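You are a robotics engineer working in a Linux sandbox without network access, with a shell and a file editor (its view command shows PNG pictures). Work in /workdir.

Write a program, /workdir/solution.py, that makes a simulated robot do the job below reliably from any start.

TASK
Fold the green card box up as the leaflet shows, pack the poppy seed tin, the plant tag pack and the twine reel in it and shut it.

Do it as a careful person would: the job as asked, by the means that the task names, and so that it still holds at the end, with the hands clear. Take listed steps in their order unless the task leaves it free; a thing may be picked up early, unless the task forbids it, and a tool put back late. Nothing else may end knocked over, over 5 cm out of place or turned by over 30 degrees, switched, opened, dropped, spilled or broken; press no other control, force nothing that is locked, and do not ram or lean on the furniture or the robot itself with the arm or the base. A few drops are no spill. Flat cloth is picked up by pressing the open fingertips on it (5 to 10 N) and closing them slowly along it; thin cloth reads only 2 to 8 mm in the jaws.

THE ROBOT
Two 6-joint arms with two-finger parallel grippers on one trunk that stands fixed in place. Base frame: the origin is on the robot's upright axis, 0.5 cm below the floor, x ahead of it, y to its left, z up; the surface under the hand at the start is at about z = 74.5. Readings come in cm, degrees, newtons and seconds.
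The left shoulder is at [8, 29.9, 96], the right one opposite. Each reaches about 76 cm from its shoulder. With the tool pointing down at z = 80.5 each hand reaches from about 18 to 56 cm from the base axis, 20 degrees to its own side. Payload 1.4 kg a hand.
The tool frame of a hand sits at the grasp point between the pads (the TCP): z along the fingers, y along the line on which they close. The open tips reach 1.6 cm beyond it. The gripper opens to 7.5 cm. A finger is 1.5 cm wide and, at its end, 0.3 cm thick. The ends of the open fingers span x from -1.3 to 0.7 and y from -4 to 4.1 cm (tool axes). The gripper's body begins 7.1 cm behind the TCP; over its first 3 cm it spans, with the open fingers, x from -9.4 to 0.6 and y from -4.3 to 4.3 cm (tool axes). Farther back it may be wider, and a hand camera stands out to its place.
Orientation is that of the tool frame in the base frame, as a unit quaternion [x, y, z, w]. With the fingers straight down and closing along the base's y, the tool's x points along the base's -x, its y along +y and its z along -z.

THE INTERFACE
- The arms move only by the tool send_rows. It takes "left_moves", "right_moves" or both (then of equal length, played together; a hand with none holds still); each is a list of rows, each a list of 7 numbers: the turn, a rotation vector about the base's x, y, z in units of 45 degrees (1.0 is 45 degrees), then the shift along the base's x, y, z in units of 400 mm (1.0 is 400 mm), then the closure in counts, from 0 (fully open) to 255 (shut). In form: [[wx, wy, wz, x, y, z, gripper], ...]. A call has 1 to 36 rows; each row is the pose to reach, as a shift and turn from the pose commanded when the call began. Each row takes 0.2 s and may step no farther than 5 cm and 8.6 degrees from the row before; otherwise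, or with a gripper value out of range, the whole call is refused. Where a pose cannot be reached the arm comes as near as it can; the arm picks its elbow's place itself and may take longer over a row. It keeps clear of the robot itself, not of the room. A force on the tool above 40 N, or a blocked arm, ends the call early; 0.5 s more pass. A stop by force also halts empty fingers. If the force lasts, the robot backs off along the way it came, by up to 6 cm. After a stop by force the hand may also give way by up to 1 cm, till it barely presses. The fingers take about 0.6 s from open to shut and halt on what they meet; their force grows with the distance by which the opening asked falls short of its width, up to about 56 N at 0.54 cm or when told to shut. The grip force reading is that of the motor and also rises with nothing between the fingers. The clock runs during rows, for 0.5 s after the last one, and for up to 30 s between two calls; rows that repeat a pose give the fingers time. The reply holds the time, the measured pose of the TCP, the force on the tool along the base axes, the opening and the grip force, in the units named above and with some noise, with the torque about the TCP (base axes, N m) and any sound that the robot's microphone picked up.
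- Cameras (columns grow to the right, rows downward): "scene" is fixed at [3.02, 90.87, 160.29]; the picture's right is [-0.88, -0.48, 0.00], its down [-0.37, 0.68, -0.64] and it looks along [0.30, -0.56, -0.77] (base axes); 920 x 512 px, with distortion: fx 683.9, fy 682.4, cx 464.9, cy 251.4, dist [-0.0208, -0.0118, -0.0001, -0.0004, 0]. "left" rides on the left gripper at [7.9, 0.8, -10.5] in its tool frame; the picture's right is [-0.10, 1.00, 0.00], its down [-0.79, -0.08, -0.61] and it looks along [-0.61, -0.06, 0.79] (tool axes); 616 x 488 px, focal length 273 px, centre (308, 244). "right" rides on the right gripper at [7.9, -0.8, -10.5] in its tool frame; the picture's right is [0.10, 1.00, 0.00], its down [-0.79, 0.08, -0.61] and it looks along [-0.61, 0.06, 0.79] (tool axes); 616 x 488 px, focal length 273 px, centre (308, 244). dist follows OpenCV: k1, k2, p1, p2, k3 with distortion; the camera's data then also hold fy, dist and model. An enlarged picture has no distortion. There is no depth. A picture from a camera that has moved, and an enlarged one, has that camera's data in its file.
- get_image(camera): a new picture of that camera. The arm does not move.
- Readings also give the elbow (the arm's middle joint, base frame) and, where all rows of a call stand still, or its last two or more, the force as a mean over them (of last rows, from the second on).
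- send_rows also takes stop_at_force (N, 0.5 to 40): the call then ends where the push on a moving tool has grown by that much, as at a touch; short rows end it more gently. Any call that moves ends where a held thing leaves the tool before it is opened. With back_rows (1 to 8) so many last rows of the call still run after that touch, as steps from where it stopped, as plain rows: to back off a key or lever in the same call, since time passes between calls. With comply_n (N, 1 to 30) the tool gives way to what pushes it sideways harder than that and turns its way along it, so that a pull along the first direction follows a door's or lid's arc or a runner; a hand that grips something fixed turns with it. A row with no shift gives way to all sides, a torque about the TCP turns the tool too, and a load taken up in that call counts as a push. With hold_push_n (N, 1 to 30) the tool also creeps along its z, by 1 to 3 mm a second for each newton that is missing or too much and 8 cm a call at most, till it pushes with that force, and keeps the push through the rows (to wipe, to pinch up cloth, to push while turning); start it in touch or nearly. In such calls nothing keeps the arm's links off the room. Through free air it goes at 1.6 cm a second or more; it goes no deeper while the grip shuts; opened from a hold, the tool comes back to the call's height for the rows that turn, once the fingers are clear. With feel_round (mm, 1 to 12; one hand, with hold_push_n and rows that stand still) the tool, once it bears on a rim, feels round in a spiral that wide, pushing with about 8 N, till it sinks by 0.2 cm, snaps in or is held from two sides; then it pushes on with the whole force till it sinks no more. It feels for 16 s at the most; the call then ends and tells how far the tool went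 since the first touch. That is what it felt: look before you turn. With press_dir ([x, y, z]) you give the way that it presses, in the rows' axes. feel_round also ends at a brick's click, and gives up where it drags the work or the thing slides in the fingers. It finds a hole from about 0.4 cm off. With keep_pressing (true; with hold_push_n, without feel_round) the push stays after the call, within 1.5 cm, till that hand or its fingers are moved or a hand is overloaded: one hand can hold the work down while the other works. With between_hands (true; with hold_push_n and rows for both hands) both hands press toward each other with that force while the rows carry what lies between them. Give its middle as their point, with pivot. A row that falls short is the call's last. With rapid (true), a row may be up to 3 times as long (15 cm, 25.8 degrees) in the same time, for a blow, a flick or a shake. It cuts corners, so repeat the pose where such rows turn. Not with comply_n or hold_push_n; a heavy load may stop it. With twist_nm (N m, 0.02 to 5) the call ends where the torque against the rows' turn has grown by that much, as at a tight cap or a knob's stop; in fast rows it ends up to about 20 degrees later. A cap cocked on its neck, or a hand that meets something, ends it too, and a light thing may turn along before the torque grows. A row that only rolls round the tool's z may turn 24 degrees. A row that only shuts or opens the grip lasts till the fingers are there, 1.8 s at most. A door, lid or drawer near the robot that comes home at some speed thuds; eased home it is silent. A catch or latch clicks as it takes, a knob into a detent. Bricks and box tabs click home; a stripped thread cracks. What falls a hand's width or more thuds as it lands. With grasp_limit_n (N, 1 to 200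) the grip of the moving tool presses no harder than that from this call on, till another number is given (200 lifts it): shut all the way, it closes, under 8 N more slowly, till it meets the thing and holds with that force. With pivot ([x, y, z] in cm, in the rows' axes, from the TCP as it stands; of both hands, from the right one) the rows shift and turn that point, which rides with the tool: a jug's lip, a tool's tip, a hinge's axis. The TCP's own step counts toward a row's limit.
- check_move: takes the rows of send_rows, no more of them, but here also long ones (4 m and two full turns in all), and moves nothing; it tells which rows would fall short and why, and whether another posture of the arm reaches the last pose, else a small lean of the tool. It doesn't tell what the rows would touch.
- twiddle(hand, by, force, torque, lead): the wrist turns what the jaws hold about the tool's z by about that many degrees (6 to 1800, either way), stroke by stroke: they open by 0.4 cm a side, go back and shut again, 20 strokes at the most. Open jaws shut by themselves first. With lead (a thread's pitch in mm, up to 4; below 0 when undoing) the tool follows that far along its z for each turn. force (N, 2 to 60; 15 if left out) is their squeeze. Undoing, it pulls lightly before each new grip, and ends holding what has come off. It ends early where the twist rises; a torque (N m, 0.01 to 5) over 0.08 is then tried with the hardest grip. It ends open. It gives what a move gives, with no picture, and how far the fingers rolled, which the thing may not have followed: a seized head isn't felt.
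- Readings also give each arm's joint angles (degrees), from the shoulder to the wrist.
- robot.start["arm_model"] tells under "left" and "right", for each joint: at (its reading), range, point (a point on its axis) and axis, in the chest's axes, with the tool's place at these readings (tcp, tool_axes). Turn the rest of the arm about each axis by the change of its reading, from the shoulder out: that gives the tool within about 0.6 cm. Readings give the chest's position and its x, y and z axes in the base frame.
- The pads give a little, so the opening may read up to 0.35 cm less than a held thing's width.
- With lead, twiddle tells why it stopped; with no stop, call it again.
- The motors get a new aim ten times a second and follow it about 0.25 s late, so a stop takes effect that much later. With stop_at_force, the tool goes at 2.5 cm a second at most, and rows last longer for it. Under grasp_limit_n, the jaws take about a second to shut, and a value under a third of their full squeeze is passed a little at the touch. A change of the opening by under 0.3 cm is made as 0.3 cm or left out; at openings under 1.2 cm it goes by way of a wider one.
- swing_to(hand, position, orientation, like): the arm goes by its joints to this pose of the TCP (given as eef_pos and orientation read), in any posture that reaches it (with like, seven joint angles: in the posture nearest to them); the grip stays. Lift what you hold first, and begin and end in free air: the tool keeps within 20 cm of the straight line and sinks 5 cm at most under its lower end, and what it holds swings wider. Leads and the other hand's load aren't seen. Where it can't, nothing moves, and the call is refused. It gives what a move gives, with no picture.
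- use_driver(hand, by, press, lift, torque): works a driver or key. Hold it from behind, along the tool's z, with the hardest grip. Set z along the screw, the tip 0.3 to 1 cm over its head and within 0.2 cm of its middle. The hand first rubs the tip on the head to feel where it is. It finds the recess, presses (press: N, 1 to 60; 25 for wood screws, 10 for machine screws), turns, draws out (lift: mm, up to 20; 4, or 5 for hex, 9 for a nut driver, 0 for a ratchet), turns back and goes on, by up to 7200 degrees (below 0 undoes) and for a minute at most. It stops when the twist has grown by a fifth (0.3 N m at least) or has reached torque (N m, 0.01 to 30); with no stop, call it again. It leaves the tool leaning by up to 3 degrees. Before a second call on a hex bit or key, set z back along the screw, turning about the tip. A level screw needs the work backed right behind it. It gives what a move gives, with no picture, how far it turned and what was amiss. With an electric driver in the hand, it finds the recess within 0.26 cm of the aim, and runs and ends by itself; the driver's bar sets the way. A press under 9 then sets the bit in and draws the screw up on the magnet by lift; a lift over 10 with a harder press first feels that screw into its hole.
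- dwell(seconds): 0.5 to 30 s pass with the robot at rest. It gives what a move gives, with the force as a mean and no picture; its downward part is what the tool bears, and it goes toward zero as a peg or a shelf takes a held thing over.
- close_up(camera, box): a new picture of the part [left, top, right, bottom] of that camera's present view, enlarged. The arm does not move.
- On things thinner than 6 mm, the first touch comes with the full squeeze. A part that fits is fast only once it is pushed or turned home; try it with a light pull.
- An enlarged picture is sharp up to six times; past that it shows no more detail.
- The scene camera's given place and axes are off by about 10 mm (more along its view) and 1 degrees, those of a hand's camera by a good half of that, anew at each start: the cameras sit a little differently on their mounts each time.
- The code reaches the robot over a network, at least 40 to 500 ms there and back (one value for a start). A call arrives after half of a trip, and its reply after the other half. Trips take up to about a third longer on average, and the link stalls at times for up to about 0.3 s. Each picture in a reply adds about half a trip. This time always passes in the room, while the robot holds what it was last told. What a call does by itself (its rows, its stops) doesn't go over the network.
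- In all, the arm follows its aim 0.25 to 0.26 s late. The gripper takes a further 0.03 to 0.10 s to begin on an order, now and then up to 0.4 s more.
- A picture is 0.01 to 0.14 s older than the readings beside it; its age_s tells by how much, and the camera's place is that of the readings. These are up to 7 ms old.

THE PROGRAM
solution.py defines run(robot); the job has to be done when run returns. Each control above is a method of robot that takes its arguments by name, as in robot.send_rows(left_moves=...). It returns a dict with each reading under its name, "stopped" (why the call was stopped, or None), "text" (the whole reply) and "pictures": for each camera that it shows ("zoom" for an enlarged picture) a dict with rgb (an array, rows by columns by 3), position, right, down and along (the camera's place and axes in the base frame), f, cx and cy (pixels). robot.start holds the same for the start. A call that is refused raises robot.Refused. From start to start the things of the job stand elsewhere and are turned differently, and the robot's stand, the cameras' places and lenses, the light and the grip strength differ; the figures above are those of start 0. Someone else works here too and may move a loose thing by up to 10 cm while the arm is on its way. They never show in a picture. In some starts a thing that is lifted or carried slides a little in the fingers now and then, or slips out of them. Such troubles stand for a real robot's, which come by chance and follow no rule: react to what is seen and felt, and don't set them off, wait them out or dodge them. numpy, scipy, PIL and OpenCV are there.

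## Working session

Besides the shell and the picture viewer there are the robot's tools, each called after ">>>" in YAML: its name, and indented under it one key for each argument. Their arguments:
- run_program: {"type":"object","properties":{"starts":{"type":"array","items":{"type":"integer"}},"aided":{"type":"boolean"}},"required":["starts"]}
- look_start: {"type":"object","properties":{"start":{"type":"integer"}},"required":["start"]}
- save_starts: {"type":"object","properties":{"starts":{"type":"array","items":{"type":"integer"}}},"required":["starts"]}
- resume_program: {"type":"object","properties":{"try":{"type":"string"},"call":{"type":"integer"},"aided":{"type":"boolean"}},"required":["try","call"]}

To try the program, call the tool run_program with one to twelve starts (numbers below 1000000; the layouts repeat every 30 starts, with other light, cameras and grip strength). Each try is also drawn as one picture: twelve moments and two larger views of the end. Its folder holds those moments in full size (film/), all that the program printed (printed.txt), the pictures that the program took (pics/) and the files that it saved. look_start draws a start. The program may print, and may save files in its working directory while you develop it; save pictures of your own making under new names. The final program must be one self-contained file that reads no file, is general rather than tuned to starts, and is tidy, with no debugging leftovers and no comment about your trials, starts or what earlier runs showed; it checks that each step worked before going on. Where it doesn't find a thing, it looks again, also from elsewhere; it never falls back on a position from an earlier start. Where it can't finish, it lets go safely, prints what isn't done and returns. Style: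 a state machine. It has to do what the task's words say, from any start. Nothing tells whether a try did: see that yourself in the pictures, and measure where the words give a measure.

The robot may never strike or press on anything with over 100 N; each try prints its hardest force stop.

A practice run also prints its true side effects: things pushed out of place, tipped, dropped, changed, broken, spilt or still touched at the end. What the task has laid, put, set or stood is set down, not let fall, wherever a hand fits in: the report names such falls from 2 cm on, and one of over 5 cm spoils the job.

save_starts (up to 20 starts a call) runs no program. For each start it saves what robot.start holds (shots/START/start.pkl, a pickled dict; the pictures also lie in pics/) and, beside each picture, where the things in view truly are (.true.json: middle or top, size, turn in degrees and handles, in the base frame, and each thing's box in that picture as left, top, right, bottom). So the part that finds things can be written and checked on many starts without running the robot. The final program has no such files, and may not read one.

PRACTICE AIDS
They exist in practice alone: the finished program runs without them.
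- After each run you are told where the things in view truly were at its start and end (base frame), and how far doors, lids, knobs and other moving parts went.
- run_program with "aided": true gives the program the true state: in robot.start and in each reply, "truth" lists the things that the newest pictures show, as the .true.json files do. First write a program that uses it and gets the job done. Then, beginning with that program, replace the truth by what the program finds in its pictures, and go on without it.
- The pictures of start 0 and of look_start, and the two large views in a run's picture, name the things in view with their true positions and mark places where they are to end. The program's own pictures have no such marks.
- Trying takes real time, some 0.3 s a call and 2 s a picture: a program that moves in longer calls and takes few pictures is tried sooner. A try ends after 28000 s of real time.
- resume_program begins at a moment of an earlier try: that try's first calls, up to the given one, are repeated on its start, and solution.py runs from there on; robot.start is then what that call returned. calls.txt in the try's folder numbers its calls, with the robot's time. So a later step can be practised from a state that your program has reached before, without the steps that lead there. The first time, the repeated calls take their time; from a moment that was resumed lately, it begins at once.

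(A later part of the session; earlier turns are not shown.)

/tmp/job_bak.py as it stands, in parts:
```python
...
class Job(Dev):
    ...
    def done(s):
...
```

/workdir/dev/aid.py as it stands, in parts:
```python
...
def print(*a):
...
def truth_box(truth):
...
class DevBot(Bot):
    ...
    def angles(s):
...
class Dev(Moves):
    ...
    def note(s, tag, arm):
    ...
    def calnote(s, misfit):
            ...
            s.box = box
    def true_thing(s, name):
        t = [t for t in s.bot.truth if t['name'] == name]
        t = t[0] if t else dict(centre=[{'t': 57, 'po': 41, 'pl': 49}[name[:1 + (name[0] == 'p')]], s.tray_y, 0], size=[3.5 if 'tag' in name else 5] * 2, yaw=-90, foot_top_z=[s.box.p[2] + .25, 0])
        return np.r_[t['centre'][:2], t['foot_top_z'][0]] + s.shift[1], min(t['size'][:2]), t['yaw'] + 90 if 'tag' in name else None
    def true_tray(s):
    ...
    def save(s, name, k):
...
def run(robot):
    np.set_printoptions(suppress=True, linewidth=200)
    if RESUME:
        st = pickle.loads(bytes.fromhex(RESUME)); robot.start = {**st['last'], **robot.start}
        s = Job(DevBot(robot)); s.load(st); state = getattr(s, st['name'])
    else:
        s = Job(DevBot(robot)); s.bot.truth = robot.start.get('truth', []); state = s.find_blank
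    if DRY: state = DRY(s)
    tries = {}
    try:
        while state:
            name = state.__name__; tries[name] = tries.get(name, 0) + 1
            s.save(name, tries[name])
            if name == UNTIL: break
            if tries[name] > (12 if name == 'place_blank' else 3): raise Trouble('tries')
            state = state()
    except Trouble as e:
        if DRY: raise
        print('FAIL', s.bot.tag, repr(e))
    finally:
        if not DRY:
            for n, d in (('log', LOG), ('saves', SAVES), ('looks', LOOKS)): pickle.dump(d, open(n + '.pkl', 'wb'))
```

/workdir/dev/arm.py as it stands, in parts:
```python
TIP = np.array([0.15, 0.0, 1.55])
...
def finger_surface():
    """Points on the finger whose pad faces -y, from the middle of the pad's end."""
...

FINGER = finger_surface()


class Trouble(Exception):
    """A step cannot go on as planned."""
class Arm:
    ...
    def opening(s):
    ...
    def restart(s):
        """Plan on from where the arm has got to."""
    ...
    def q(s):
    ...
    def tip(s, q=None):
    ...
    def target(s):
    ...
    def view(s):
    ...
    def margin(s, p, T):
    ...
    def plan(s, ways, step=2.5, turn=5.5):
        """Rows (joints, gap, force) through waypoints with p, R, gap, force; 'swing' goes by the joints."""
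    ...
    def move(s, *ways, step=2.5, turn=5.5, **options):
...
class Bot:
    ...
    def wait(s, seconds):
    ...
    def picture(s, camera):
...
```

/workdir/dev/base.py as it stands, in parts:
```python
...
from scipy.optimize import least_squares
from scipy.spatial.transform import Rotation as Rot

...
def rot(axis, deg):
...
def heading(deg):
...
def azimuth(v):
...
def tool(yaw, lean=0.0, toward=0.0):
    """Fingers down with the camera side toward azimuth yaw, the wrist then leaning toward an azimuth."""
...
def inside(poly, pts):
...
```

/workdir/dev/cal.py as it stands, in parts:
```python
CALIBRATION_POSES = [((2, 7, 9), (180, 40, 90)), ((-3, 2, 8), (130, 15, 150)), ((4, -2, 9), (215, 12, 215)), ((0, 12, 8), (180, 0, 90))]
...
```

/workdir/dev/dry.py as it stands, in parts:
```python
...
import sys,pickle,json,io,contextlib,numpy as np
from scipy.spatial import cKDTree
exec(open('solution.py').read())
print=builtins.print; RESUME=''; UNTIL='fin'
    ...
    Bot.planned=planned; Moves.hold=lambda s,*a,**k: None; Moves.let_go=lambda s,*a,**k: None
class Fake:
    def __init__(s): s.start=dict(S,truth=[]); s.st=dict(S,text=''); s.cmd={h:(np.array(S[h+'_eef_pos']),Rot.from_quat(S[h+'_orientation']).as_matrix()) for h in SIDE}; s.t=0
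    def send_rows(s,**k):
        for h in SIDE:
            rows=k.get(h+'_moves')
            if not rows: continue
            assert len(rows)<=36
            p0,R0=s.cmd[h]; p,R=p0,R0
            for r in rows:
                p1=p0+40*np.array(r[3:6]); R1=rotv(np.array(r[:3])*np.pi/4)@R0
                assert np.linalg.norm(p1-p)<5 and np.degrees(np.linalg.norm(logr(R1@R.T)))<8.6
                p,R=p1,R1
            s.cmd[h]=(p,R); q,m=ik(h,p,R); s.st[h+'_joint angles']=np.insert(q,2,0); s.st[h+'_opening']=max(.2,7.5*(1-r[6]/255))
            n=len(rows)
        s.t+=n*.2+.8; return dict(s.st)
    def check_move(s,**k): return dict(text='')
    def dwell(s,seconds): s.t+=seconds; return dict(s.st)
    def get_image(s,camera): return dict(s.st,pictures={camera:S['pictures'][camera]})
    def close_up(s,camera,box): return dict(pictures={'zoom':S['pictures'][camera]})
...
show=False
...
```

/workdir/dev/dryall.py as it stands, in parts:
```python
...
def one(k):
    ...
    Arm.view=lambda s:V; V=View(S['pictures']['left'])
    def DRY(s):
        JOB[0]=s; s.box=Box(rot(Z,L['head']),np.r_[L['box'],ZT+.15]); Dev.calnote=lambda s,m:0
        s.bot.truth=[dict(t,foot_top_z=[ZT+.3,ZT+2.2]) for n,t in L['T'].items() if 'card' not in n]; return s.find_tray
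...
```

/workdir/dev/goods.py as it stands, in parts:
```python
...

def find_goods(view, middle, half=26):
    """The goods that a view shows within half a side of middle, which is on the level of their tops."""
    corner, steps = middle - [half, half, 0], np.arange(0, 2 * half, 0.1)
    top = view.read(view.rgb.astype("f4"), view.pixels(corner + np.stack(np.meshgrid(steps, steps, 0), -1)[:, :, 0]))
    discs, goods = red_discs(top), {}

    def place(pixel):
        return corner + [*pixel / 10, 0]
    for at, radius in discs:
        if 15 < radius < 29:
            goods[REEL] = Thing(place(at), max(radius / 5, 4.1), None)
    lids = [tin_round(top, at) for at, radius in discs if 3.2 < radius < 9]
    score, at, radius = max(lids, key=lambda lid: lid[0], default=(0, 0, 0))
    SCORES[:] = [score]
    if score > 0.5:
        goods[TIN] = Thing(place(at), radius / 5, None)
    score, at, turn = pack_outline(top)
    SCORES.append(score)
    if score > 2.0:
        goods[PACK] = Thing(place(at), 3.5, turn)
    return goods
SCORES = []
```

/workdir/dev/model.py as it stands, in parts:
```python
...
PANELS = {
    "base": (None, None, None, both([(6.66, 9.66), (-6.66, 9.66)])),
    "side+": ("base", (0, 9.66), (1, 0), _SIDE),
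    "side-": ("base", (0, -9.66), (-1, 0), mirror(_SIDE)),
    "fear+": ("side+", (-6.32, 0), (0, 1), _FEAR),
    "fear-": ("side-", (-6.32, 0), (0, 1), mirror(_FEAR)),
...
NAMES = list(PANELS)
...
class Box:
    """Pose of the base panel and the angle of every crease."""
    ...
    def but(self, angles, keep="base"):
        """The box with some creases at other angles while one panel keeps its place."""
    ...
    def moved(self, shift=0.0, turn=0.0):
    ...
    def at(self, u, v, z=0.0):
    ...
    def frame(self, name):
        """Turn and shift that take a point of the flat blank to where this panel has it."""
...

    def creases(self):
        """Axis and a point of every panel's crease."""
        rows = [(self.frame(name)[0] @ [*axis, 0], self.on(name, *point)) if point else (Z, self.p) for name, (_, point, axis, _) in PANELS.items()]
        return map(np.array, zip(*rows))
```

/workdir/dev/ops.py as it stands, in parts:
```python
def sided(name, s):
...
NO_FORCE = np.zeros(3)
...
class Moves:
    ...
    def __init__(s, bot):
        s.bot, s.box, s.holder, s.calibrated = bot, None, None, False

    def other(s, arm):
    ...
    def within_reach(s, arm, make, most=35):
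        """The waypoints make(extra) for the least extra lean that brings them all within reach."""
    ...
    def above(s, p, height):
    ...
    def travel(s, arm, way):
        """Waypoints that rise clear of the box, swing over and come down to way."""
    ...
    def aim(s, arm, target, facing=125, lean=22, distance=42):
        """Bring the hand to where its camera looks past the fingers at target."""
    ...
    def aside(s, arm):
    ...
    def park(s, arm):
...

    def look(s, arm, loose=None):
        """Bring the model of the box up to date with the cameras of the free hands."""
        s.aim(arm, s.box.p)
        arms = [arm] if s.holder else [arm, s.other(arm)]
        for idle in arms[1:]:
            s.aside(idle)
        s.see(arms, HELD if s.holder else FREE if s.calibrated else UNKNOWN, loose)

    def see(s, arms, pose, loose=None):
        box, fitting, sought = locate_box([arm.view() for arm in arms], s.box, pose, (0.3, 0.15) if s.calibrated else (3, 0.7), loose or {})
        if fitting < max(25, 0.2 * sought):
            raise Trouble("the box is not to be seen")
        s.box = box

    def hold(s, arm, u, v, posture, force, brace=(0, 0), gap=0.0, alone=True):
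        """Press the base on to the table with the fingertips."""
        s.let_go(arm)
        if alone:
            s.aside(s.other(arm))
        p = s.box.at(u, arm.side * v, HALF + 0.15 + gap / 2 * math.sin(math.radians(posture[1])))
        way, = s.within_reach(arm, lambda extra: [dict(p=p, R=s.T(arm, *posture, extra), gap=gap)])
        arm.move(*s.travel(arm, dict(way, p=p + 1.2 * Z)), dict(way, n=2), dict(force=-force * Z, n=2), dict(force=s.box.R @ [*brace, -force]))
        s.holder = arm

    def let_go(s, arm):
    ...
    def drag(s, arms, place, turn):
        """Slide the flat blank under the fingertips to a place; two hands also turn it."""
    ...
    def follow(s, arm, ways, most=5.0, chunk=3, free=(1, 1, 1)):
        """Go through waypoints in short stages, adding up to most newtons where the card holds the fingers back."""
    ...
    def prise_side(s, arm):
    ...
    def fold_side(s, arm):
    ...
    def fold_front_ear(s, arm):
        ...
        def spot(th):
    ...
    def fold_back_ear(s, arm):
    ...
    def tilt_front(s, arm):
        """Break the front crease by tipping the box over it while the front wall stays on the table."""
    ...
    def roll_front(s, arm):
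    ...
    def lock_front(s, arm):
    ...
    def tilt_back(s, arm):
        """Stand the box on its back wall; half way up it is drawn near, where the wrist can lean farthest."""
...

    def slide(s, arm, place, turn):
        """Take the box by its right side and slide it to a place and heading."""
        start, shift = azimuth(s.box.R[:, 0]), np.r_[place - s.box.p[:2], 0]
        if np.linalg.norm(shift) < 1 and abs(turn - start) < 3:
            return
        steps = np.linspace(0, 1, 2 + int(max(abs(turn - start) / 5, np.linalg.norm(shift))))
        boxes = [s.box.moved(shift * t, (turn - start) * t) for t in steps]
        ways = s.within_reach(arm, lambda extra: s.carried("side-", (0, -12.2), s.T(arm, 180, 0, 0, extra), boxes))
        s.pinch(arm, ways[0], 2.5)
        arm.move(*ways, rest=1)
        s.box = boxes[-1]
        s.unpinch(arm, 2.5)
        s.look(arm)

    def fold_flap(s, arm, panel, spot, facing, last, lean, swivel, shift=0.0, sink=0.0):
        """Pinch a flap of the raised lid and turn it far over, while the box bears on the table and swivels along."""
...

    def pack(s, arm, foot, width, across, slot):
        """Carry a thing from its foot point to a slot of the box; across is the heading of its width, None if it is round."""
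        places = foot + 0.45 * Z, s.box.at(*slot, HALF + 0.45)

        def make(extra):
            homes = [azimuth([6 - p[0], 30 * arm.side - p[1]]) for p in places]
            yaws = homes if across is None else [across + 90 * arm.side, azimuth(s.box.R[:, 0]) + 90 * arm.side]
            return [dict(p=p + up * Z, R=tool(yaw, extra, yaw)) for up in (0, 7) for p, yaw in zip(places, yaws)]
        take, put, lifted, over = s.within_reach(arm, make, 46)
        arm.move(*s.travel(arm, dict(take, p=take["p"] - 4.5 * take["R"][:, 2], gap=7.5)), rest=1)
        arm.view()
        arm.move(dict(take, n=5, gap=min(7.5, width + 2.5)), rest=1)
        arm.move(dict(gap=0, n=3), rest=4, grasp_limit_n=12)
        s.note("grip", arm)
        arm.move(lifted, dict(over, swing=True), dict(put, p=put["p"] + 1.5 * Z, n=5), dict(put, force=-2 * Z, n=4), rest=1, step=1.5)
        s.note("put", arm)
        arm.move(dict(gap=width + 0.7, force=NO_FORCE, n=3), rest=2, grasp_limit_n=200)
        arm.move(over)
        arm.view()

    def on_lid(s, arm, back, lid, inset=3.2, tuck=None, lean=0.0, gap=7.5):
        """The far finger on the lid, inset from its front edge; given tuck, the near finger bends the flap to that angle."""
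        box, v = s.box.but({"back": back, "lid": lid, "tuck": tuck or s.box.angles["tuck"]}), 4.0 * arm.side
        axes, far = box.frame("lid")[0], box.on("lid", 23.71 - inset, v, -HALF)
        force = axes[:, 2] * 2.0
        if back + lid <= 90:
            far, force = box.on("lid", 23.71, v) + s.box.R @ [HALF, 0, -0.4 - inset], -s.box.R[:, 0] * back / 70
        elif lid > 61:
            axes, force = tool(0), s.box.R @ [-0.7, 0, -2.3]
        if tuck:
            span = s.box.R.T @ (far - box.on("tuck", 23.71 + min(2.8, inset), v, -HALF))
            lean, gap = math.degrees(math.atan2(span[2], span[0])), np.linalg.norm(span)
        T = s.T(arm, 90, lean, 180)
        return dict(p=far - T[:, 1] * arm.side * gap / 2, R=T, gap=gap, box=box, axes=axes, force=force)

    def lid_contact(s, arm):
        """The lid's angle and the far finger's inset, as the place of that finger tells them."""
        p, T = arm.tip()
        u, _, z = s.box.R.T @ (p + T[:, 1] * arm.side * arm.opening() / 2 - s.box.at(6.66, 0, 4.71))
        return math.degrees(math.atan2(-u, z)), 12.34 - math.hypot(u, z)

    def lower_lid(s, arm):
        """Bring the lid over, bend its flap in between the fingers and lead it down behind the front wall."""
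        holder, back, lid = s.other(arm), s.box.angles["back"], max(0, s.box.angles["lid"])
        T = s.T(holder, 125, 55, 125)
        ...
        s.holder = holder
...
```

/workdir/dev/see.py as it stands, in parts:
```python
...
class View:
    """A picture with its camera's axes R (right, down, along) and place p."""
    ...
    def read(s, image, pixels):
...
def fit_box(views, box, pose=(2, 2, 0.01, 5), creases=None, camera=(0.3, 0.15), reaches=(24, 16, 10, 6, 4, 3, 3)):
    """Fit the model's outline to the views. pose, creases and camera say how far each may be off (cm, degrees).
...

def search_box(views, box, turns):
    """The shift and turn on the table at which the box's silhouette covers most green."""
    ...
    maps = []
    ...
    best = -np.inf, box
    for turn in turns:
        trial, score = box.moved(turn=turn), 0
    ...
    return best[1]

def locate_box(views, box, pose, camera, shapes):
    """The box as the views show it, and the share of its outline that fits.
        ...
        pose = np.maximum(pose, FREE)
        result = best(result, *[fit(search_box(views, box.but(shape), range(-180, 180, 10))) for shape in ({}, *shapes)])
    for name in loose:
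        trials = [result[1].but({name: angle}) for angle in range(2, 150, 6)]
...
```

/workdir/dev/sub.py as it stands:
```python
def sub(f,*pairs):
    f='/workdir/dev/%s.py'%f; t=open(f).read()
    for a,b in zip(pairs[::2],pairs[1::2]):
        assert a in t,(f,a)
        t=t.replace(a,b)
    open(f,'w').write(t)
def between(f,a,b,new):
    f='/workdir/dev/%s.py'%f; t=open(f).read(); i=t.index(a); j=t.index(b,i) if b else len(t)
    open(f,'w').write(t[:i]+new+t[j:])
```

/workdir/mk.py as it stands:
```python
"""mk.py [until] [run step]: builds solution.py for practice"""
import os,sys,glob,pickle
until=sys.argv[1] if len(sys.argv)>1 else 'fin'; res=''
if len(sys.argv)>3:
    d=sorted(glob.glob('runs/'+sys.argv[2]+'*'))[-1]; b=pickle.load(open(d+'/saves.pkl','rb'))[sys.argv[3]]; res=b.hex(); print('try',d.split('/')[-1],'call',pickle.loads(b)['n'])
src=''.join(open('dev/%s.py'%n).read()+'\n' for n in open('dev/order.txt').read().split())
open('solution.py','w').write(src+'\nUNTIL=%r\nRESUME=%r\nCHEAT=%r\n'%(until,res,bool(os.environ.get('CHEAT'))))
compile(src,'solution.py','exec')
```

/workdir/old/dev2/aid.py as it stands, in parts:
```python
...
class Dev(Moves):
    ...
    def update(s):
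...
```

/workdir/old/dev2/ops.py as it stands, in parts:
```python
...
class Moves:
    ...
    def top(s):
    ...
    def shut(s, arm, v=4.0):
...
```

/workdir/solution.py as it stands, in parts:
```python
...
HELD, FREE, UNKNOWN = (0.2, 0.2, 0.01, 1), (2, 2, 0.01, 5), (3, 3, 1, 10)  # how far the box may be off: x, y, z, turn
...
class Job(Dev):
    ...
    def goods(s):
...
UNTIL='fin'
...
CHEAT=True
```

```bash
cd /workdir; mkdir -p old/dev3 && cp dev/*.py old/dev3/; cd dev; cat > /tmp/e.py <<'EOF'
from sub import *
import re
sub('goods','score > 2.0','score > least','def find_goods(view, middle, half=26):','def find_goods(view, middle, half=26, least=2.3):','SCORES = []\n','''SCORES = []


def footprint(thing):
    """Points all over a thing's top."""
    grid = np.mgrid[-4:4.1:0.25, -4:4.1:0.25, 0:1].reshape(3, -1).T
    out = np.linalg.norm(grid, axis=1) if thing.across is None else np.abs(grid[:, 0])
    return thing.p + grid[out <= thing.width / 2 + 0.1] @ rot(Z, thing.across or 0).T

''')
sub('see','''        result = best(result, *[fit(search_box(views, box.but(shape), range(-180, 180, 10))) for shape in ({}, *shapes)])
''','''        elsewhere = best(*[fit(search_box(views, box.but(shape), range(-180, 180, 10))) for shape in ({}, *shapes)])
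        if elsewhere[0] < result[0] - 200:
            result = elsewhere
''')
between('ops','    def look(','    def hold(','''    def look(s, arm):
        """Bring the model of the box up to date with the cameras of the free hands; from elsewhere if it doesn't show."""
        before = s.box
        for facing in (125, 100, 150):
            s.aim(arm, s.box.p, facing)
            if not s.holder:
                s.aside(s.other(arm))
            views = [free.view() for free in (arm, s.other(arm)) if free is not s.holder]
            if s.see(views, HELD if s.holder else FREE if s.calibrated else UNKNOWN):
                if s.holder and np.linalg.norm(s.box.p - before.p) > 2.5:
                    raise Trouble("the box has moved under the holding hand")
                return
            s.box = search_box([View(s.bot.picture("scene")), *views], s.box)
        raise Trouble("the box is not to be seen")

    def see(s, views, pose):
        """Fit the model of the box to the views; tells whether it shows in them."""
        box, share = locate_box(views, s.box, pose, (0.3, 0.15) if s.calibrated else (3, 0.7), s.shapes)
        if share > 0.45:
            s.box = box
        return share > 0.45

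''')
sub('see',', range(-180, 180, 10))',')','def search_box(views, box, turns):','def search_box(views, box):','for turn in turns:','for turn in range(-180, 180, 10):')
t=open('ops.py').read()
t=re.sub(r's\.look\(arm, \{.*\}\)','s.look(arm)',t)
open('ops.py','w').write(t)
sub('ops','s.bot, s.box, s.holder, s.calibrated = bot, None, None, False','''s.bot, s.left, s.right = bot, bot.left, bot.right
        s.box, s.shapes, s.goods = None, [], {}  # shapes: other crease angles that the box may have just now
        s.holder, s.carrying, s.calibrated = None, None, False''',
'def slide(s, arm, place, turn):','def slide(s, arm, place, turn, slack=1.0):','if np.linalg.norm(shift) < 1 and abs(turn - start) < 3:','if np.linalg.norm(shift) < slack and abs(turn - start) < 3.5 * slack:')
between('ops','    def pack(','    def on_lid','''    def spot(s, name, places):
        """Look for one of the goods at these places, from several sides; whatever else shows is noted too."""
        for facing, lean, least in ((112, 20, 2.3), (140, 8, 2.3), (95, 30, 2.0)):
            for place in places:
                arm = s.left if place[1] > s.box.p[1] - 9 else s.right
                s.aside(s.other(arm))
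                s.aim(arm, place, facing, lean, 38)
                found = find_goods(arm.view(), np.r_[place[:2], s.box.p[2] + GOODS_TOP], 22, least)
                s.goodnote(found)
                s.goods.update(found)
                if name in found:
                    return found[name]
        raise Trouble(f"the {name} is not to be seen")

    def leeway(s, thing):
        """How far a thing keeps within the room that the shut lid's wings and flap leave in the box."""
        u, v, _ = ((footprint(thing) - s.box.p) @ s.box.R).T
        return min(u.min() + 5.3, 6.7 - u.max(), 8.9 - np.abs(v).max())

    def free_place(s, name, slot):
        """The thing as it would lie at the free place of the box that is nearest to its slot."""
        thing, others = s.goods[name], cKDTree(np.vstack([[0, 0, 0], *(footprint(s.goods[other]) for other in s.goods if other != name)]))
        options = []
        for turn in (None,) if thing.across is None else (0, 90):
            for du, dv in np.mgrid[-7:7.1:0.7, -11.2:11.3:0.7].reshape(2, -1).T:
                there = Thing(s.box.at(slot[0] + du, slot[1] + dv, GOODS_TOP), thing.width, None if turn is None else azimuth(s.box.R[:, 0]) + turn)
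                if s.leeway(there) > 1:
                    options.append((min(others.query(footprint(there))[0].min(), 0.9) - 0.1 * math.hypot(du, dv) - 0.004 * (turn or 0), there))
        return max(options, key=lambda option: option[0])[1]

    def grips(s, name, there):
        """The arm, and its waypoints at the thing and at its place in the box, that keep the hand clearest of all else."""
        obstacles = [footprint(s.goods[other]) - down * Z for other in s.goods if other != name for down in (0, 0.8, 1.6)]
        obstacles = cKDTree(np.vstack(obstacles + [s.box.surface(panel) for panel in NAMES[1:]]))

        def best(arm, thing, lean):
            home, gap = azimuth([6 - thing.p[0], 30 * arm.side - thing.p[1]]), min(7.5, thing.width + (1.3 if s.leeway(thing) > -2 else 2.8))
            hand, options = np.vstack([(FINGER[::4] + [0, gap / 2, 0]) * [1, f, 1] for f in (1, -1)] + [HAND_HULL]), [(-9, None)]
            for yaw in home + np.arange(-60, 61, 15) if thing.across is None else (thing.across + 90, thing.across - 90):
                T = tool(yaw, lean, yaw)
                p = thing.p - (GOODS_TOP - 0.3) * Z + T[:, 2] * [1, 1, 0]
                if min(arm.margin(p + way, T) for way in (0, CARRY * Z, -7 * T[:, 2])) > 4:
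                    room = min(obstacles.query(p + hand @ T.T)[0].min(), (p + hand @ T.T)[:, 0].min() - 16, 1.5)
                    options.append((room + 0.3 * heading(yaw) @ heading(110 * arm.side), dict(p=p, R=T, gap=gap)))
            return max(options, key=lambda option: option[0])
        plans = [(arm, lean, best(arm, s.goods[name], lean), best(arm, there, lean)) for arm in (s.right, s.left) for lean in range(0, 46, 5)]
        arm, _, take, put = max(plans, key=lambda plan: min(plan[2][0] - 0.4, plan[3][0]) + 0.2 * (plan[2][0] + plan[3][0]) - 0.01 * plan[1])
        if min(take[0], put[0]) < 0:
            raise Trouble(f"no hand can get at the {name}")
        s.gripnote(arm, _, take, put)
        return arm, take[1], put[1]

    def pick_up(s, arm, name, take):
        thing, hover = s.goods[name], dict(take, p=take["p"] - 7 * take["R"][:, 2], gap=7.5)
        s.park(s.other(arm))
        arm.move(*s.travel(arm, hover), rest=1)
        now = find_goods(arm.view(), thing.p, 7, 2.0).get(name)
        s.goodnote({name: now} if now else {})
        if now is None or np.linalg.norm(now.p - thing.p) > 2:
            raise Trouble(f"the {name} is no longer where it was")
        closing = take["R"][:, 1]
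        take = dict(take, p=take["p"] + (now.p - thing.p + closing * ((now.p - thing.p) @ closing)) / 2)
        arm.move(dict(take, p=take["p"] - 3 * take["R"][:, 2], n=3), rest=1)
        take["p"] = take["p"] + (arm.target()[0] - arm.tip()[0]) * [0.7, 0.7, 0]
        arm.move(dict(take, force=-1.5 * Z, n=5), rest=1)
        s.note("land", arm)
        if arm.tip()[0][2] - take["p"][2] > 1.2:
            raise Trouble(f"a finger has come down on the {name}")
        arm.move(dict(gap=0, force=NO_FORCE, n=3), rest=4, grasp_limit_n=12)
        s.note("grip", arm)
        if abs(arm.opening() - thing.width) > 1:
            raise Trouble(f"the fingers have not got hold of the {name}")
        s.carrying = arm, dict(p=take["p"], R=take["R"])

    def put_down(s, arm, name, put):
        """Carry what the hand holds low round the raised lid and over the wall, and set it down."""
        p, width = arm.target()[0], arm.opening()
        u, v, _ = s.box.R.T @ (p - s.box.p)
        arm.move(dict(p=p + 3 * Z, n=4), dict(p=s.box.at(min(u, 2), np.clip(v, -17, 17), CARRY), n=3), step=1.5)
        if arm.opening() > width - 1:
            arm.move(dict(p=put["p"] + CARRY * Z, R=put["R"]), dict(p=put["p"] + 3 * Z, n=3), rest=1, step=1.5)
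            place = put["p"] + (arm.target()[0] - arm.tip()[0]) * [0.7, 0.7, 0]
        if arm.opening() < width - 1:
            s.carrying = None
            raise Trouble(f"the {name} has slipped from the fingers")
        arm.move(dict(p=place + Z, n=2), dict(p=place, force=-Z, n=4), rest=1)
        s.note("put", arm)
        if arm.tip()[0][2] - place[2] > 1.7 and arm.opening() > width - 1:
            raise Trouble(f"the {name} does not come down to the floor of the box")
        s.carrying = None
        arm.move(dict(gap=width + 0.9, force=NO_FORCE, n=3), rest=2)
        arm.move(dict(p=place + CARRY * Z, n=4), grasp_limit_n=200)

    def release(s):
        """Put back what is being carried, take the load off both hands, open them a little and draw them out."""
        s.bot.wait(0.5)
        for arm in s.bot.arms:
            arm.restart()
        if s.carrying:
            (arm, take), s.carrying = s.carrying, None
            arm.move(dict(p=s.above(arm.tip()[0], CARRY)), dict(take, p=take["p"] + CARRY * Z), dict(take, n=6), rest=1)
        s.holder = None
        for arm in s.bot.arms:
            p, T = arm.tip()
            arm.move(dict(gap=min(7.5, arm.opening() + 1.2), n=4), dict(p=p - 2 * T[:, 2] + 2 * Z, n=6), grasp_limit_n=12)
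            arm.move(dict(), grasp_limit_n=200)

''')
between('ops','    def lower_lid',None,'''    def bring_lid_over(s, arm):
        """Push the back wall up and the lid two thirds of the way down; the other hand holds the box at first, then watches."""
        helper, back, lid = s.other(arm), s.box.angles["back"], max(0, s.box.angles["lid"])
        T = s.T(helper, 125, 55, 125)
        p = s.box.at(-6.2, helper.side * 7.5, 4.85) - T @ [0.45, 0, -0.6]
        helper.move(*s.travel(helper, dict(p=p + 1.5 * Z, R=T, gap=0)), dict(p=p, n=3), dict(force=-15 * Z, n=3))
        upright = min(90, 132 - lid)
        states = [(b, lid) for b in np.arange(min(back, upright - 1), upright, 5.0)] + [(upright, th) for th in np.arange(lid, 133 - upright, 3.5)]
        ways = [s.on_lid(arm, b, th, lean=np.interp(b + th, [30, 70], [10, 0])) for b, th in states]
        arm.move(*s.travel(arm, dict(ways[0], p=ways[0]["p"] + s.box.R[:, 0] * 1.5, force=NO_FORCE)))
        s.follow(arm, ways, 2, 4)
        s.note("up %.0f %.1f" % s.lid_contact(arm), arm)
        helper.move(dict(force=NO_FORCE, n=2), dict(p=p + 1.5 * Z - 3 * T[:, 2], n=2), dict(p=s.box.at(-7, 19 * helper.side, 7.5), R=s.T(helper, 90, 52, 90)))
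        inset = s.lid_contact(arm)[1]
        s.follow(arm, [s.on_lid(arm, 90, 44 + 20 * t, inset, -2 * t) for t in np.linspace(0, 1, 12)], 2, 4)
        s.box = s.box.moved(-2 * s.box.R[:, 0]).but({"back": 89, "lid": 64, "bear+": 89, "bear-": 89})
        s.aim(helper, s.box.p, 115, 40, 36)
        s.see([helper.view()], FREE)
        s.note("free %.0f %.1f" % s.lid_contact(arm), arm)
        if s.box.angles["back"] + s.box.angles["lid"] < 135:
            raise Trouble("the lid has not come over")

    def tuck_in(s, arm):
        """Bend the flap in between the fingers and lead it down behind the front wall.

        The hand pushes the box along all the while, which keeps the lid's edge deep in the jaws."""
        inset = s.lid_contact(arm)[1]

        def pushing(lid, tuck, slid):
            return dict(s.on_lid(arm, 88, lid, inset, slid, tuck), force=s.box.R @ [1.5 * min(1, slid), 0, -2.7])
        arm.move(dict(pushing(66, min(60, s.box.angles["tuck"]), 0), n=8), *[pushing(66, 60 + 68 * t, 2.5 * t) for t in np.linspace(0, 1, 18)])
        s.note("bend", arm)
        s.follow(arm, [pushing(66 + 12 * t, 128, 2.5 + t) for t in np.linspace(0.15, 1, 6)], 2, 3, (0, 0, 1))
        s.note("down", arm)
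        s.box = s.box.moved(s.box.R[:, 0] * (3.5 + (arm.tip()[0] - arm.target()[0]) @ s.box.R[:, 0]))
        if arm.tip()[0][2] - s.box.p[2] > 6.7:
            raise Trouble("the flap has caught on the front wall")
        lean, gap = math.degrees(math.acos(-arm.target()[1][2, 2])), arm.gap
        arm.move(*[s.on_lid(arm, 88, 83, inset, lean=lean * (1 - t), gap=gap + (6 - gap) * t) for t in np.linspace(0, 1, 10)])
        s.note("open", arm)
        s.box = s.box.but({"back": 88, "lid": 84, "tuck": 92})
        s.see([s.other(arm).view()], FREE)

    def press_lid(s, arm, force):
        """Press the lid home, then ease the finger up to see whether it stays."""
        inset = s.lid_contact(arm)[1]
        ways = [s.on_lid(arm, 90, th, inset, gap=6) for th in np.linspace(76, 90, 10)]
        arm.move(*ways[3:], dict(force=-force * Z, n=4), rest=8)
        s.note("home", arm)
        arm.move(*ways[::-1], rest=3)
        s.note("out", arm)
        s.box = s.box.but({"back": 88, "lid": 93, "tuck": 86})
        s.see([s.other(arm).view()], FREE)
''')
sub('ops','inset=3.2, tuck=None, lean=0.0, gap=7.5):','inset=3.5, slid=0.0, tuck=None, lean=0.0, gap=7.5):',
'box, v = s.box.but({"back": back, "lid": lid, "tuck"','box, v = s.box.moved(slid * s.box.R[:, 0]).but({"back": back, "lid": lid, "tuck"',
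'12.34 - math.hypot(u, z)','float(np.clip(12.34 - math.hypot(u, z), 2.5, 4.5))','-0.4 - inset]','-0.2 - inset]',
'SIGHT = ','CARRY = 6.6  # height at which goods go over the wall\nSIGHT = ')
sub('model','    def creases(self):','''    def surface(self, name):
        """Points all over a panel."""
        poly, (R, p) = np.array(PANELS[name][3]), self.frame(name)
        grid = np.stack(np.meshgrid(*(np.linspace(low + 0.01, high - 0.01, 2 + int(3 * (high - low))) for low, high in zip(poly.min(0), poly.max(0)))), -1).reshape(-1, 2)
        return p + grid[inside(poly, grid)] @ R[:, :2].T

    def creases(self):''')
sub('arm','FINGER = finger_surface()','''FINGER = finger_surface()
HAND_HULL = np.vstack([np.mgrid[-9.4:0.7:1.25, -4.3:4.4:1.07, -7.1:-7].reshape(3, -1).T,  # the gripper's body and its camera
                       np.mgrid[6.4:10.9:1.1, -2.2:2.3:1.1, -13.6:-9.1:1.1].reshape(3, -1).T]) - TIP''')
sub('base','from scipy.spatial.transform','from scipy.spatial import cKDTree\nfrom scipy.spatial.transform')
EOF
PYTHONPATH=. python3 /tmp/e.py
cat > job.py <<'EOF'
# ---------------------------------------------------------------- the job

SLOTS = {TIN: (2.6, 4.4), PACK: (-2.3, 0.0), REEL: (2.6, -4.2)}
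LID_OPEN = {"back": 49, "lid": 42}


class Job(Dev):
    """The states of the job. Each returns the state to go on with: the next one only once its step is seen to be done."""

    def __init__(s, bot):
        super().__init__(bot)
        s.tray, s.tray_y, s.interrupted = None, None, None

    def reached(s, panel, angle):
        """Whether a crease stands at this angle; from now on each look measures it afresh."""
        s.shapes = [{panel: 2}]
        return s.box.angles[panel] > angle

    def find_blank(s):
        views = [View(s.bot.picture(camera)) for camera in ("scene", "left", "right")]
        s.box = search_box(views, Box(np.eye(3), np.array([0, 0, 74.5])))
        s.look(s.left)
        return s.find_tray

    def find_tray(s):
        """The goods lie in a row on the tray; the work keeps to the left of that row."""
        s.goods = {}
        for name in (REEL, TIN):
            if name not in s.goods:
                s.spot(name, [s.box.p - 27 * Y, s.box.p - 40 * Y])
        reel, tin = s.goods[REEL].p, s.goods[TIN].p
        s.tray = (reel + tin) / 2
        s.tray_y = s.tray[1] + min(0.76 * abs(reel[1] - tin[1]), 1.6)
        s.traynote()
        return s.place_blank

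    def place_blank(s):
        turn, place = -azimuth(s.box.R[:, 0]), np.array([36.5, s.tray_y + 23.8])
        if abs(turn) > 35:
            place = np.array([38, s.tray_y + 25])
        off = np.linalg.norm(place - s.box.p[:2])
        if s.calibrated and off < 1.6 and abs(turn) < 4 and s.box.p[1] > place[1] - 0.8:
            return s.right_side
        if not s.calibrated and off < 2.5 and abs(turn) < 8:
            return s.calibrate
        if np.linalg.norm(s.box.p[:2] - [6, -30]) > 67 and off > 2:
            s.aside(s.right)
            s.drag([s.left], place, 0)
        else:
            s.drag([s.left, s.right], place, np.clip(turn, -40, 40))
        s.aside(s.right)
        s.look(s.left)
        return s.place_blank

    def calibrate(s):
        sightings = {arm: [] for arm in s.bot.arms}

        def sight(arm, near):
            _, (view,), fitting, sought = fit_box([arm.view()], s.box, (0.001,) * 4, None, (3, 2), (40, 30, 20, 12, 8, 5, 3, 3, 3))
            if fitting > max(30, 0.3 * sought):
                sightings[arm].append((arm.q(), view, 14 * Z if near else view.R.T @ (s.box.p - view.p)))
        for arm in s.bot.arms:
            s.aim(arm, s.box.p)
            sight(arm, False)
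            for (u, v, z), posture in CALIBRATION_POSES:
                inward = heading(azimuth([6 - s.box.p[0], 30 * arm.side - s.box.p[1]]))
                way, = s.within_reach(arm, lambda extra: [dict(p=s.box.at(u, v * arm.side, z) + inward * extra / 4, R=s.T(arm, *posture, extra), gap=7.5)], 46)
                arm.move(*s.travel(arm, way), rest=1)
                sight(arm, True)
            s.aside(arm)
            sight(arm, False)
        if min(map(len, sightings.values())) < 4:
            return s.find_blank
        s.box, misfit = calibrate(sightings, s.box)
        s.calibrated = misfit < 4
        s.calnote(misfit)
        s.look(s.left)
        return s.find_tray

    def raise_side(s, arm):
        """Prise a side's edge off the table and fold the side up."""
        panel = sided("side", arm.side)
        for _ in range(3):
            if s.box.angles[panel] < 8:
                s.prise_side(arm)
        if s.box.angles[panel] >= 8:
            s.fold_side(arm)

    def right_side(s):
        if s.reached("side-", 70):
            return s.left_side
        s.hold(s.left, 1.5, 3, (160, 26, 97), 24, (0, -5))
        s.raise_side(s.right)
        return s.right_side

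    def left_side(s):
        if s.reached("side+", 70):
            return s.left_front_ear
        s.hold(s.right, 1.5, 2.5, (170, 32, 96), 24, (0, 5))
        s.raise_side(s.left)
        return s.left_side

    def left_front_ear(s):
        if s.reached("fear+", 55):
            return s.right_front_ear
        s.slide(s.left, (42.5, s.tray_y + 20.5), 0)
        s.hold(s.right, 1.5, 2.5, (170, 32, 96), 24, (0, 5))
        s.fold_front_ear(s.left)
        return s.left_front_ear

    def right_front_ear(s):
        if s.reached("fear-", 55):
            return s.front_crease
        s.hold(s.left, 2.0, 4.0, (168, 24, 82), 27, (-7, 0))
        s.fold_front_ear(s.right)
        return s.right_front_ear

    def front_crease(s):
        if s.reached("front", 15):
            return s.front_wall
        s.let_go(s.left)
        s.tilt_front(s.left)
        return s.front_crease

    def front_wall(s):
        s.shapes = [{"front": 52, "top": 52, "inner": 60}, {"front": 45, "top": 10, "inner": 5}]
        if s.box.angles["front"] < 75:
            s.hold(s.left, 4.5, 8.3, (173, 7, 263), 22, (-3, 0), 7.5)
            s.bot.clicks = 0
            s.roll_front(s.right)
        elif s.bot.clicks >= 2 or DRY:
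            s.box = s.box.but({"front": 89.5, "top": 90, "inner": 90})
            return s.left_back_ear
        else:
            s.hold(s.left, 3.5, 5.5, (173, 20, 90), 12)
        s.lock_front(s.right)
        s.right.move(dict(p=s.box.at(-4, -12, 8)))
        s.aside(s.right)
        s.look(s.left)
        return s.front_wall

    def left_back_ear(s):
        if s.reached("bear+", 78):
            return s.right_back_ear
        s.slide(s.left, (35, s.tray_y + 21), 0)
        s.hold(s.right, -2.5, 4, (180, 28, 90), 10)
        s.fold_back_ear(s.left)
        return s.left_back_ear

    def right_back_ear(s):
        if s.reached("bear-", 78):
            return s.back_wall
        s.hold(s.left, -2.5, 4, (180, 28, 90), 10)
        s.fold_back_ear(s.right)
        return s.right_back_ear

    def back_wall(s):
        if s.reached("back", 25):
            return s.left_wing
        s.let_go(s.left)
        s.tilt_back(s.left)
        return s.back_wall

    def left_wing(s):
        if s.reached("wing+", 80):
            return s.right_wing
        s.slide(s.left, (31.5, max(9, s.tray_y + 20)), 16)
        s.fold_flap(s.left, "wing+", (19.8, 11.2), -1, 157, 12, -50, 3 * Y)
        return s.left_wing

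    def right_wing(s):
        if s.reached("wing-", 80):
            return s.lid_flap
        s.slide(s.left, (32.5, max(16, s.tray_y + 21)), -42)
        s.fold_flap(s.left, "wing-", (19.8, -11.2), 1, 157, -10, 0)
        return s.right_wing

    def lid_flap(s):
        if s.reached("tuck", 55):
            return s.pack_tin
        s.slide(s.left, (32.5, max(16, s.tray_y + 21)), -44)
        s.fold_flap(s.right, "tuck", (25.5, -4.5), 1, 130, -24, 8, sink=8)
        return s.lid_flap

    def packed(s, name):
        """Whether one of the goods is seen to lie in the box; if not, it is put there."""
        s.shapes = []
        s.slide(s.left, (38, max(10, s.tray_y + 19.5)), 0, 3)
        known = [s.goods[name].p] if name in s.goods else []
        if s.leeway(s.spot(name, known + [s.tray, s.box.p, s.box.at(0, -13), s.box.at(-10, 0)])) > 0:
            return True
        there = s.free_place(name, SLOTS[name])
        arm, take, put = s.grips(name, there)
        s.pick_up(arm, name, take)
        s.put_down(arm, name, put)
        s.goods[name] = there
        s.aside(s.right)
        s.look(s.left)
        return False

    def pack_tin(s):
        return s.pack_tags if s.packed(TIN) else s.pack_tin

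    def pack_tags(s):
        return s.pack_reel if s.packed(PACK) else s.pack_tags

    def pack_reel(s):
        return s.shut_lid if s.packed(REEL) else s.pack_reel

    def lid_turn(s):
        """How far the lid has come round from lying open: 180 degrees when it is shut."""
        return s.box.angles["back"] + s.box.angles["lid"]

    def shut_lid(s):
        s.shapes = [LID_OPEN, {"back": 88, "lid": 80}]
        if s.lid_turn() > 174:
            return s.finish
        s.slide(s.left, (38.5, max(10, s.tray_y + 20)), 0, 3)
        s.bring_lid_over(s.left)
        s.tuck_in(s.left)
        for force in (10, 14, 18):
            if force == 10 or s.lid_turn() < 174:
                s.press_lid(s.left, force)
        s.look(s.left)
        return s.shut_lid

    def recover(s):
        """Get the hands free and see how things stand, then take the interrupted step up again."""
        s.release()
        if s.interrupted != "find_blank":
            s.aside(s.right)
            s.look(s.left)
        return getattr(s, s.interrupted)

    def finish(s):
        s.park(s.left)
        s.park(s.right)
EOF
cat > /tmp/e.py <<'EOF'
from sub import *
between('aid','    def see(','    def true_thing','''    def see(s, views, pose):
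        if DRY:
            s.box = s.box.but({k: 14 for sh in s.shapes for k in sh if 'side' in k and not s.box.angles[k]}); return True
        prior = s.box
        box, share = locate_box(views, s.box, pose, (0.3, 0.15) if s.calibrated else (3, 0.7), s.shapes)
        t = truth_box(s.bot.truth); msg = ''; loose = {k for sh in s.shapes for k in sh}
        if t:
            t = Box(s.shift[0] @ t.R, t.p + s.shift[1], t.angles)
            msg = 'err %s %.1f %s' % ((box.p - t.p)[:2].round(1), azimuth((box.R @ t.R.T)[:, 0]), ' '.join('%s %.0f/%.0f' % (k, box.angles[k], t.angles[k]) for k in NAMES if k in loose or abs(box.angles[k] - t.angles[k]) > 5))
        LOOKS.append(dict(tag=s.bot.tag, npic=s.bot.npic, cams=[(v.R, v.p, v.f) for v in views], prior=vars(prior), true=t and vars(t), pose=pose, loose=s.shapes, cal=s.calibrated))
        print(s.bot.n, 'LOOK', len(LOOKS) - 1, '%.2f' % share, box.p[:2].round(1), round(azimuth(box.R[:, 0])), msg or ' '.join('%s %.0f' % (k, box.angles[k]) for k in NAMES if k in loose or abs(box.angles[k] - prior.angles[k]) > 5))
        if CHEAT and s.calibrated:
            s.box = Box(t.R, np.r_[t.p[:2], s.box.p[2]], {k: (v or .01) if box.angles[k] else 0. for k, v in t.angles.items()}); return True
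        if share > .45: s.box = box
        return share > .45
    def goodnote(s, found):
        T = {t['name']: t for t in s.bot.truth}
        if not DRY: print(s.bot.n, 'GOODS', np.round(SCORES, 1), *['%s %s%s' % (n[-4:], (s.box.R.T @ (g.p - s.box.p))[:2].round(1), ' e%s' % (g.p - T[n]['centre'] - s.shift[1])[:2].round(1) if n in T else '') for n, g in found.items()])
    def gripnote(s, arm, lean, take, put):
        print('GRIP', arm.name, lean, *['%.1f yaw %.0f' % (w[0], azimuth(w[1]['R'][:, 0])) for w in (take, put)], (s.box.R.T @ (put[1]['p'] - s.box.p)).round(1))
    def traynote(s):
        if s.bot.truth: print('TRAY', round(s.tray_y, 1), round(s.true_tray(), 1))
''')
between('aid','    tries = {}\n','    finally:','''    tries = {}
    try:
        while state:
            name = state.__name__; tries[name] = tries.get(name, 0) + 1
            s.save(name, tries[name])
            if name == UNTIL: break
            if tries[name] > {'place_blank': 14, 'recover': 8}.get(name, 5): print('FAIL', name); break
            try:
                state = state()
            except (Trouble, robot.Refused) as e:
                if DRY: raise
                print('FAIL', name, s.bot.n, repr(e)[:200])
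                if name != 'recover': s.interrupted = name
                state = s.recover
        print('END', {k: v for k, v in tries.items() if v > 2 or k == 'recover'}, name)
''')
sub('dry','class Fake:\n','class Fake:\n    Refused=KeyError\n')
sub('dryall',"    def DRY(s):\n","""    global find_goods
    W={n:Thing(np.r_[t['centre'][:2],ZT+.15+GOODS_TOP],min(t['size'][:2]),t['yaw']+90 if n==PACK else None) for n,t in L['T'].items() if n in SLOTS}
    find_goods=lambda *a:{n:JOB[0].goods.get(n,W[n]) for n in W}
    def gn(s,arm,lean,take,put_):
        Arm.opening=lambda a:W[dict(pack_tin=TIN,pack_tags=PACK,pack_reel=REEL)[a.bot.tag]].width if a.bot.tag[:4]=='pack' else a.bot.last[a.name+'_opening']
        if os.environ.get('GRIP'): print(k,s.bot.tag[5:],arm.name[0],lean,'%.1f %.0f %.1f %.0f'%(take[0],azimuth(take[1]['R'][:,0]),put_[0],azimuth(put_[1]['R'][:,0])),(put_[1]['p']-s.box.p)[:2].round(1),file=sys.stderr)
    Dev.gripnote=gn
    def DRY(s):
""")
EOF
PYTHONPATH=. python3 /tmp/e.py; cd ..; CHEAT=1 python3 mk.py fin;  GRIP=1 OMP_NUM_THREADS=1 python3 dev/dryall.py 0 2 4 5 7 25 27 28 2>&1 | cut -c1-220 | sort -s -n -k1,1 | awk '/^[0-9]+ (tin|tags|reel)/{printf "%s | ", $0; if ($2=="reel") print ""; next} {print}'
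```

```text
0 tin l 10 1.8 103 1.5 -167 [2.8 4.4] | 0 tags l 0 1.8 101 1.6 90 [-2.3 -0.7] | 0 reel l 10 1.8 106 1.7 151 [ 2.8 -4.3] | 
place_blank r/tray 0:1.4 | r/plate 5:0.5
left_back_ear box/tray 5:0.4,7:0.6 | l/leaf 2:0.7
left_wing l/leaf 2:0.8
right_wing l/plate 4:1.3,5:1.3,7:1.3,25:1.4+4
pack_tin l/tray 2:-2.0,0:-2.0
pack_tags l/tray 0:-2.0 | r/tray 2:-2.0
pack_reel l/tray 0:-2.0 | r/tray 2:-2.0
shut_lid r/tray 0:0.8,2:0.8 | l/plate 0:0.9,2:1.3
2 tin l 0 1.8 97 1.5 96 [2.6 4.4] | 2 tags r 10 1.8 -92 1.7 -90 [-2.3  0.2] | 2 reel r 10 1.8 -111 1.5 166 [ 2.8 -4.2] | 
4 FAIL pack_tin the fingers have not got hold of the card ['pack_tin', 'packed', 'slide', 'pinch'] [32.5 20.8 74.6]
5 FAIL pack_tin the fingers have not got hold of the card ['pack_tin', 'packed', 'slide', 'pinch'] [32.5 20.1 74.6]
7 FAIL pack_tin the fingers have not got hold of the card ['pack_tin', 'packed', 'slide', 'pinch'] [32.5 19.4 74.6]
25 FAIL pack_tin the fingers have not got hold of the card ['pack_tin', 'packed', 'slide', 'pinch'] [32.5 17.3 74.6]
27 FAIL pack_tin the fingers have not got hold of the card ['pack_tin', 'packed', 'slide', 'pinch'] [32.5 16.  74.6]
28 FAIL pack_tin the fingers have not got hold of the card ['pack_tin', 'packed', 'slide', 'pinch'] [32.5 16.  74.6]
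```

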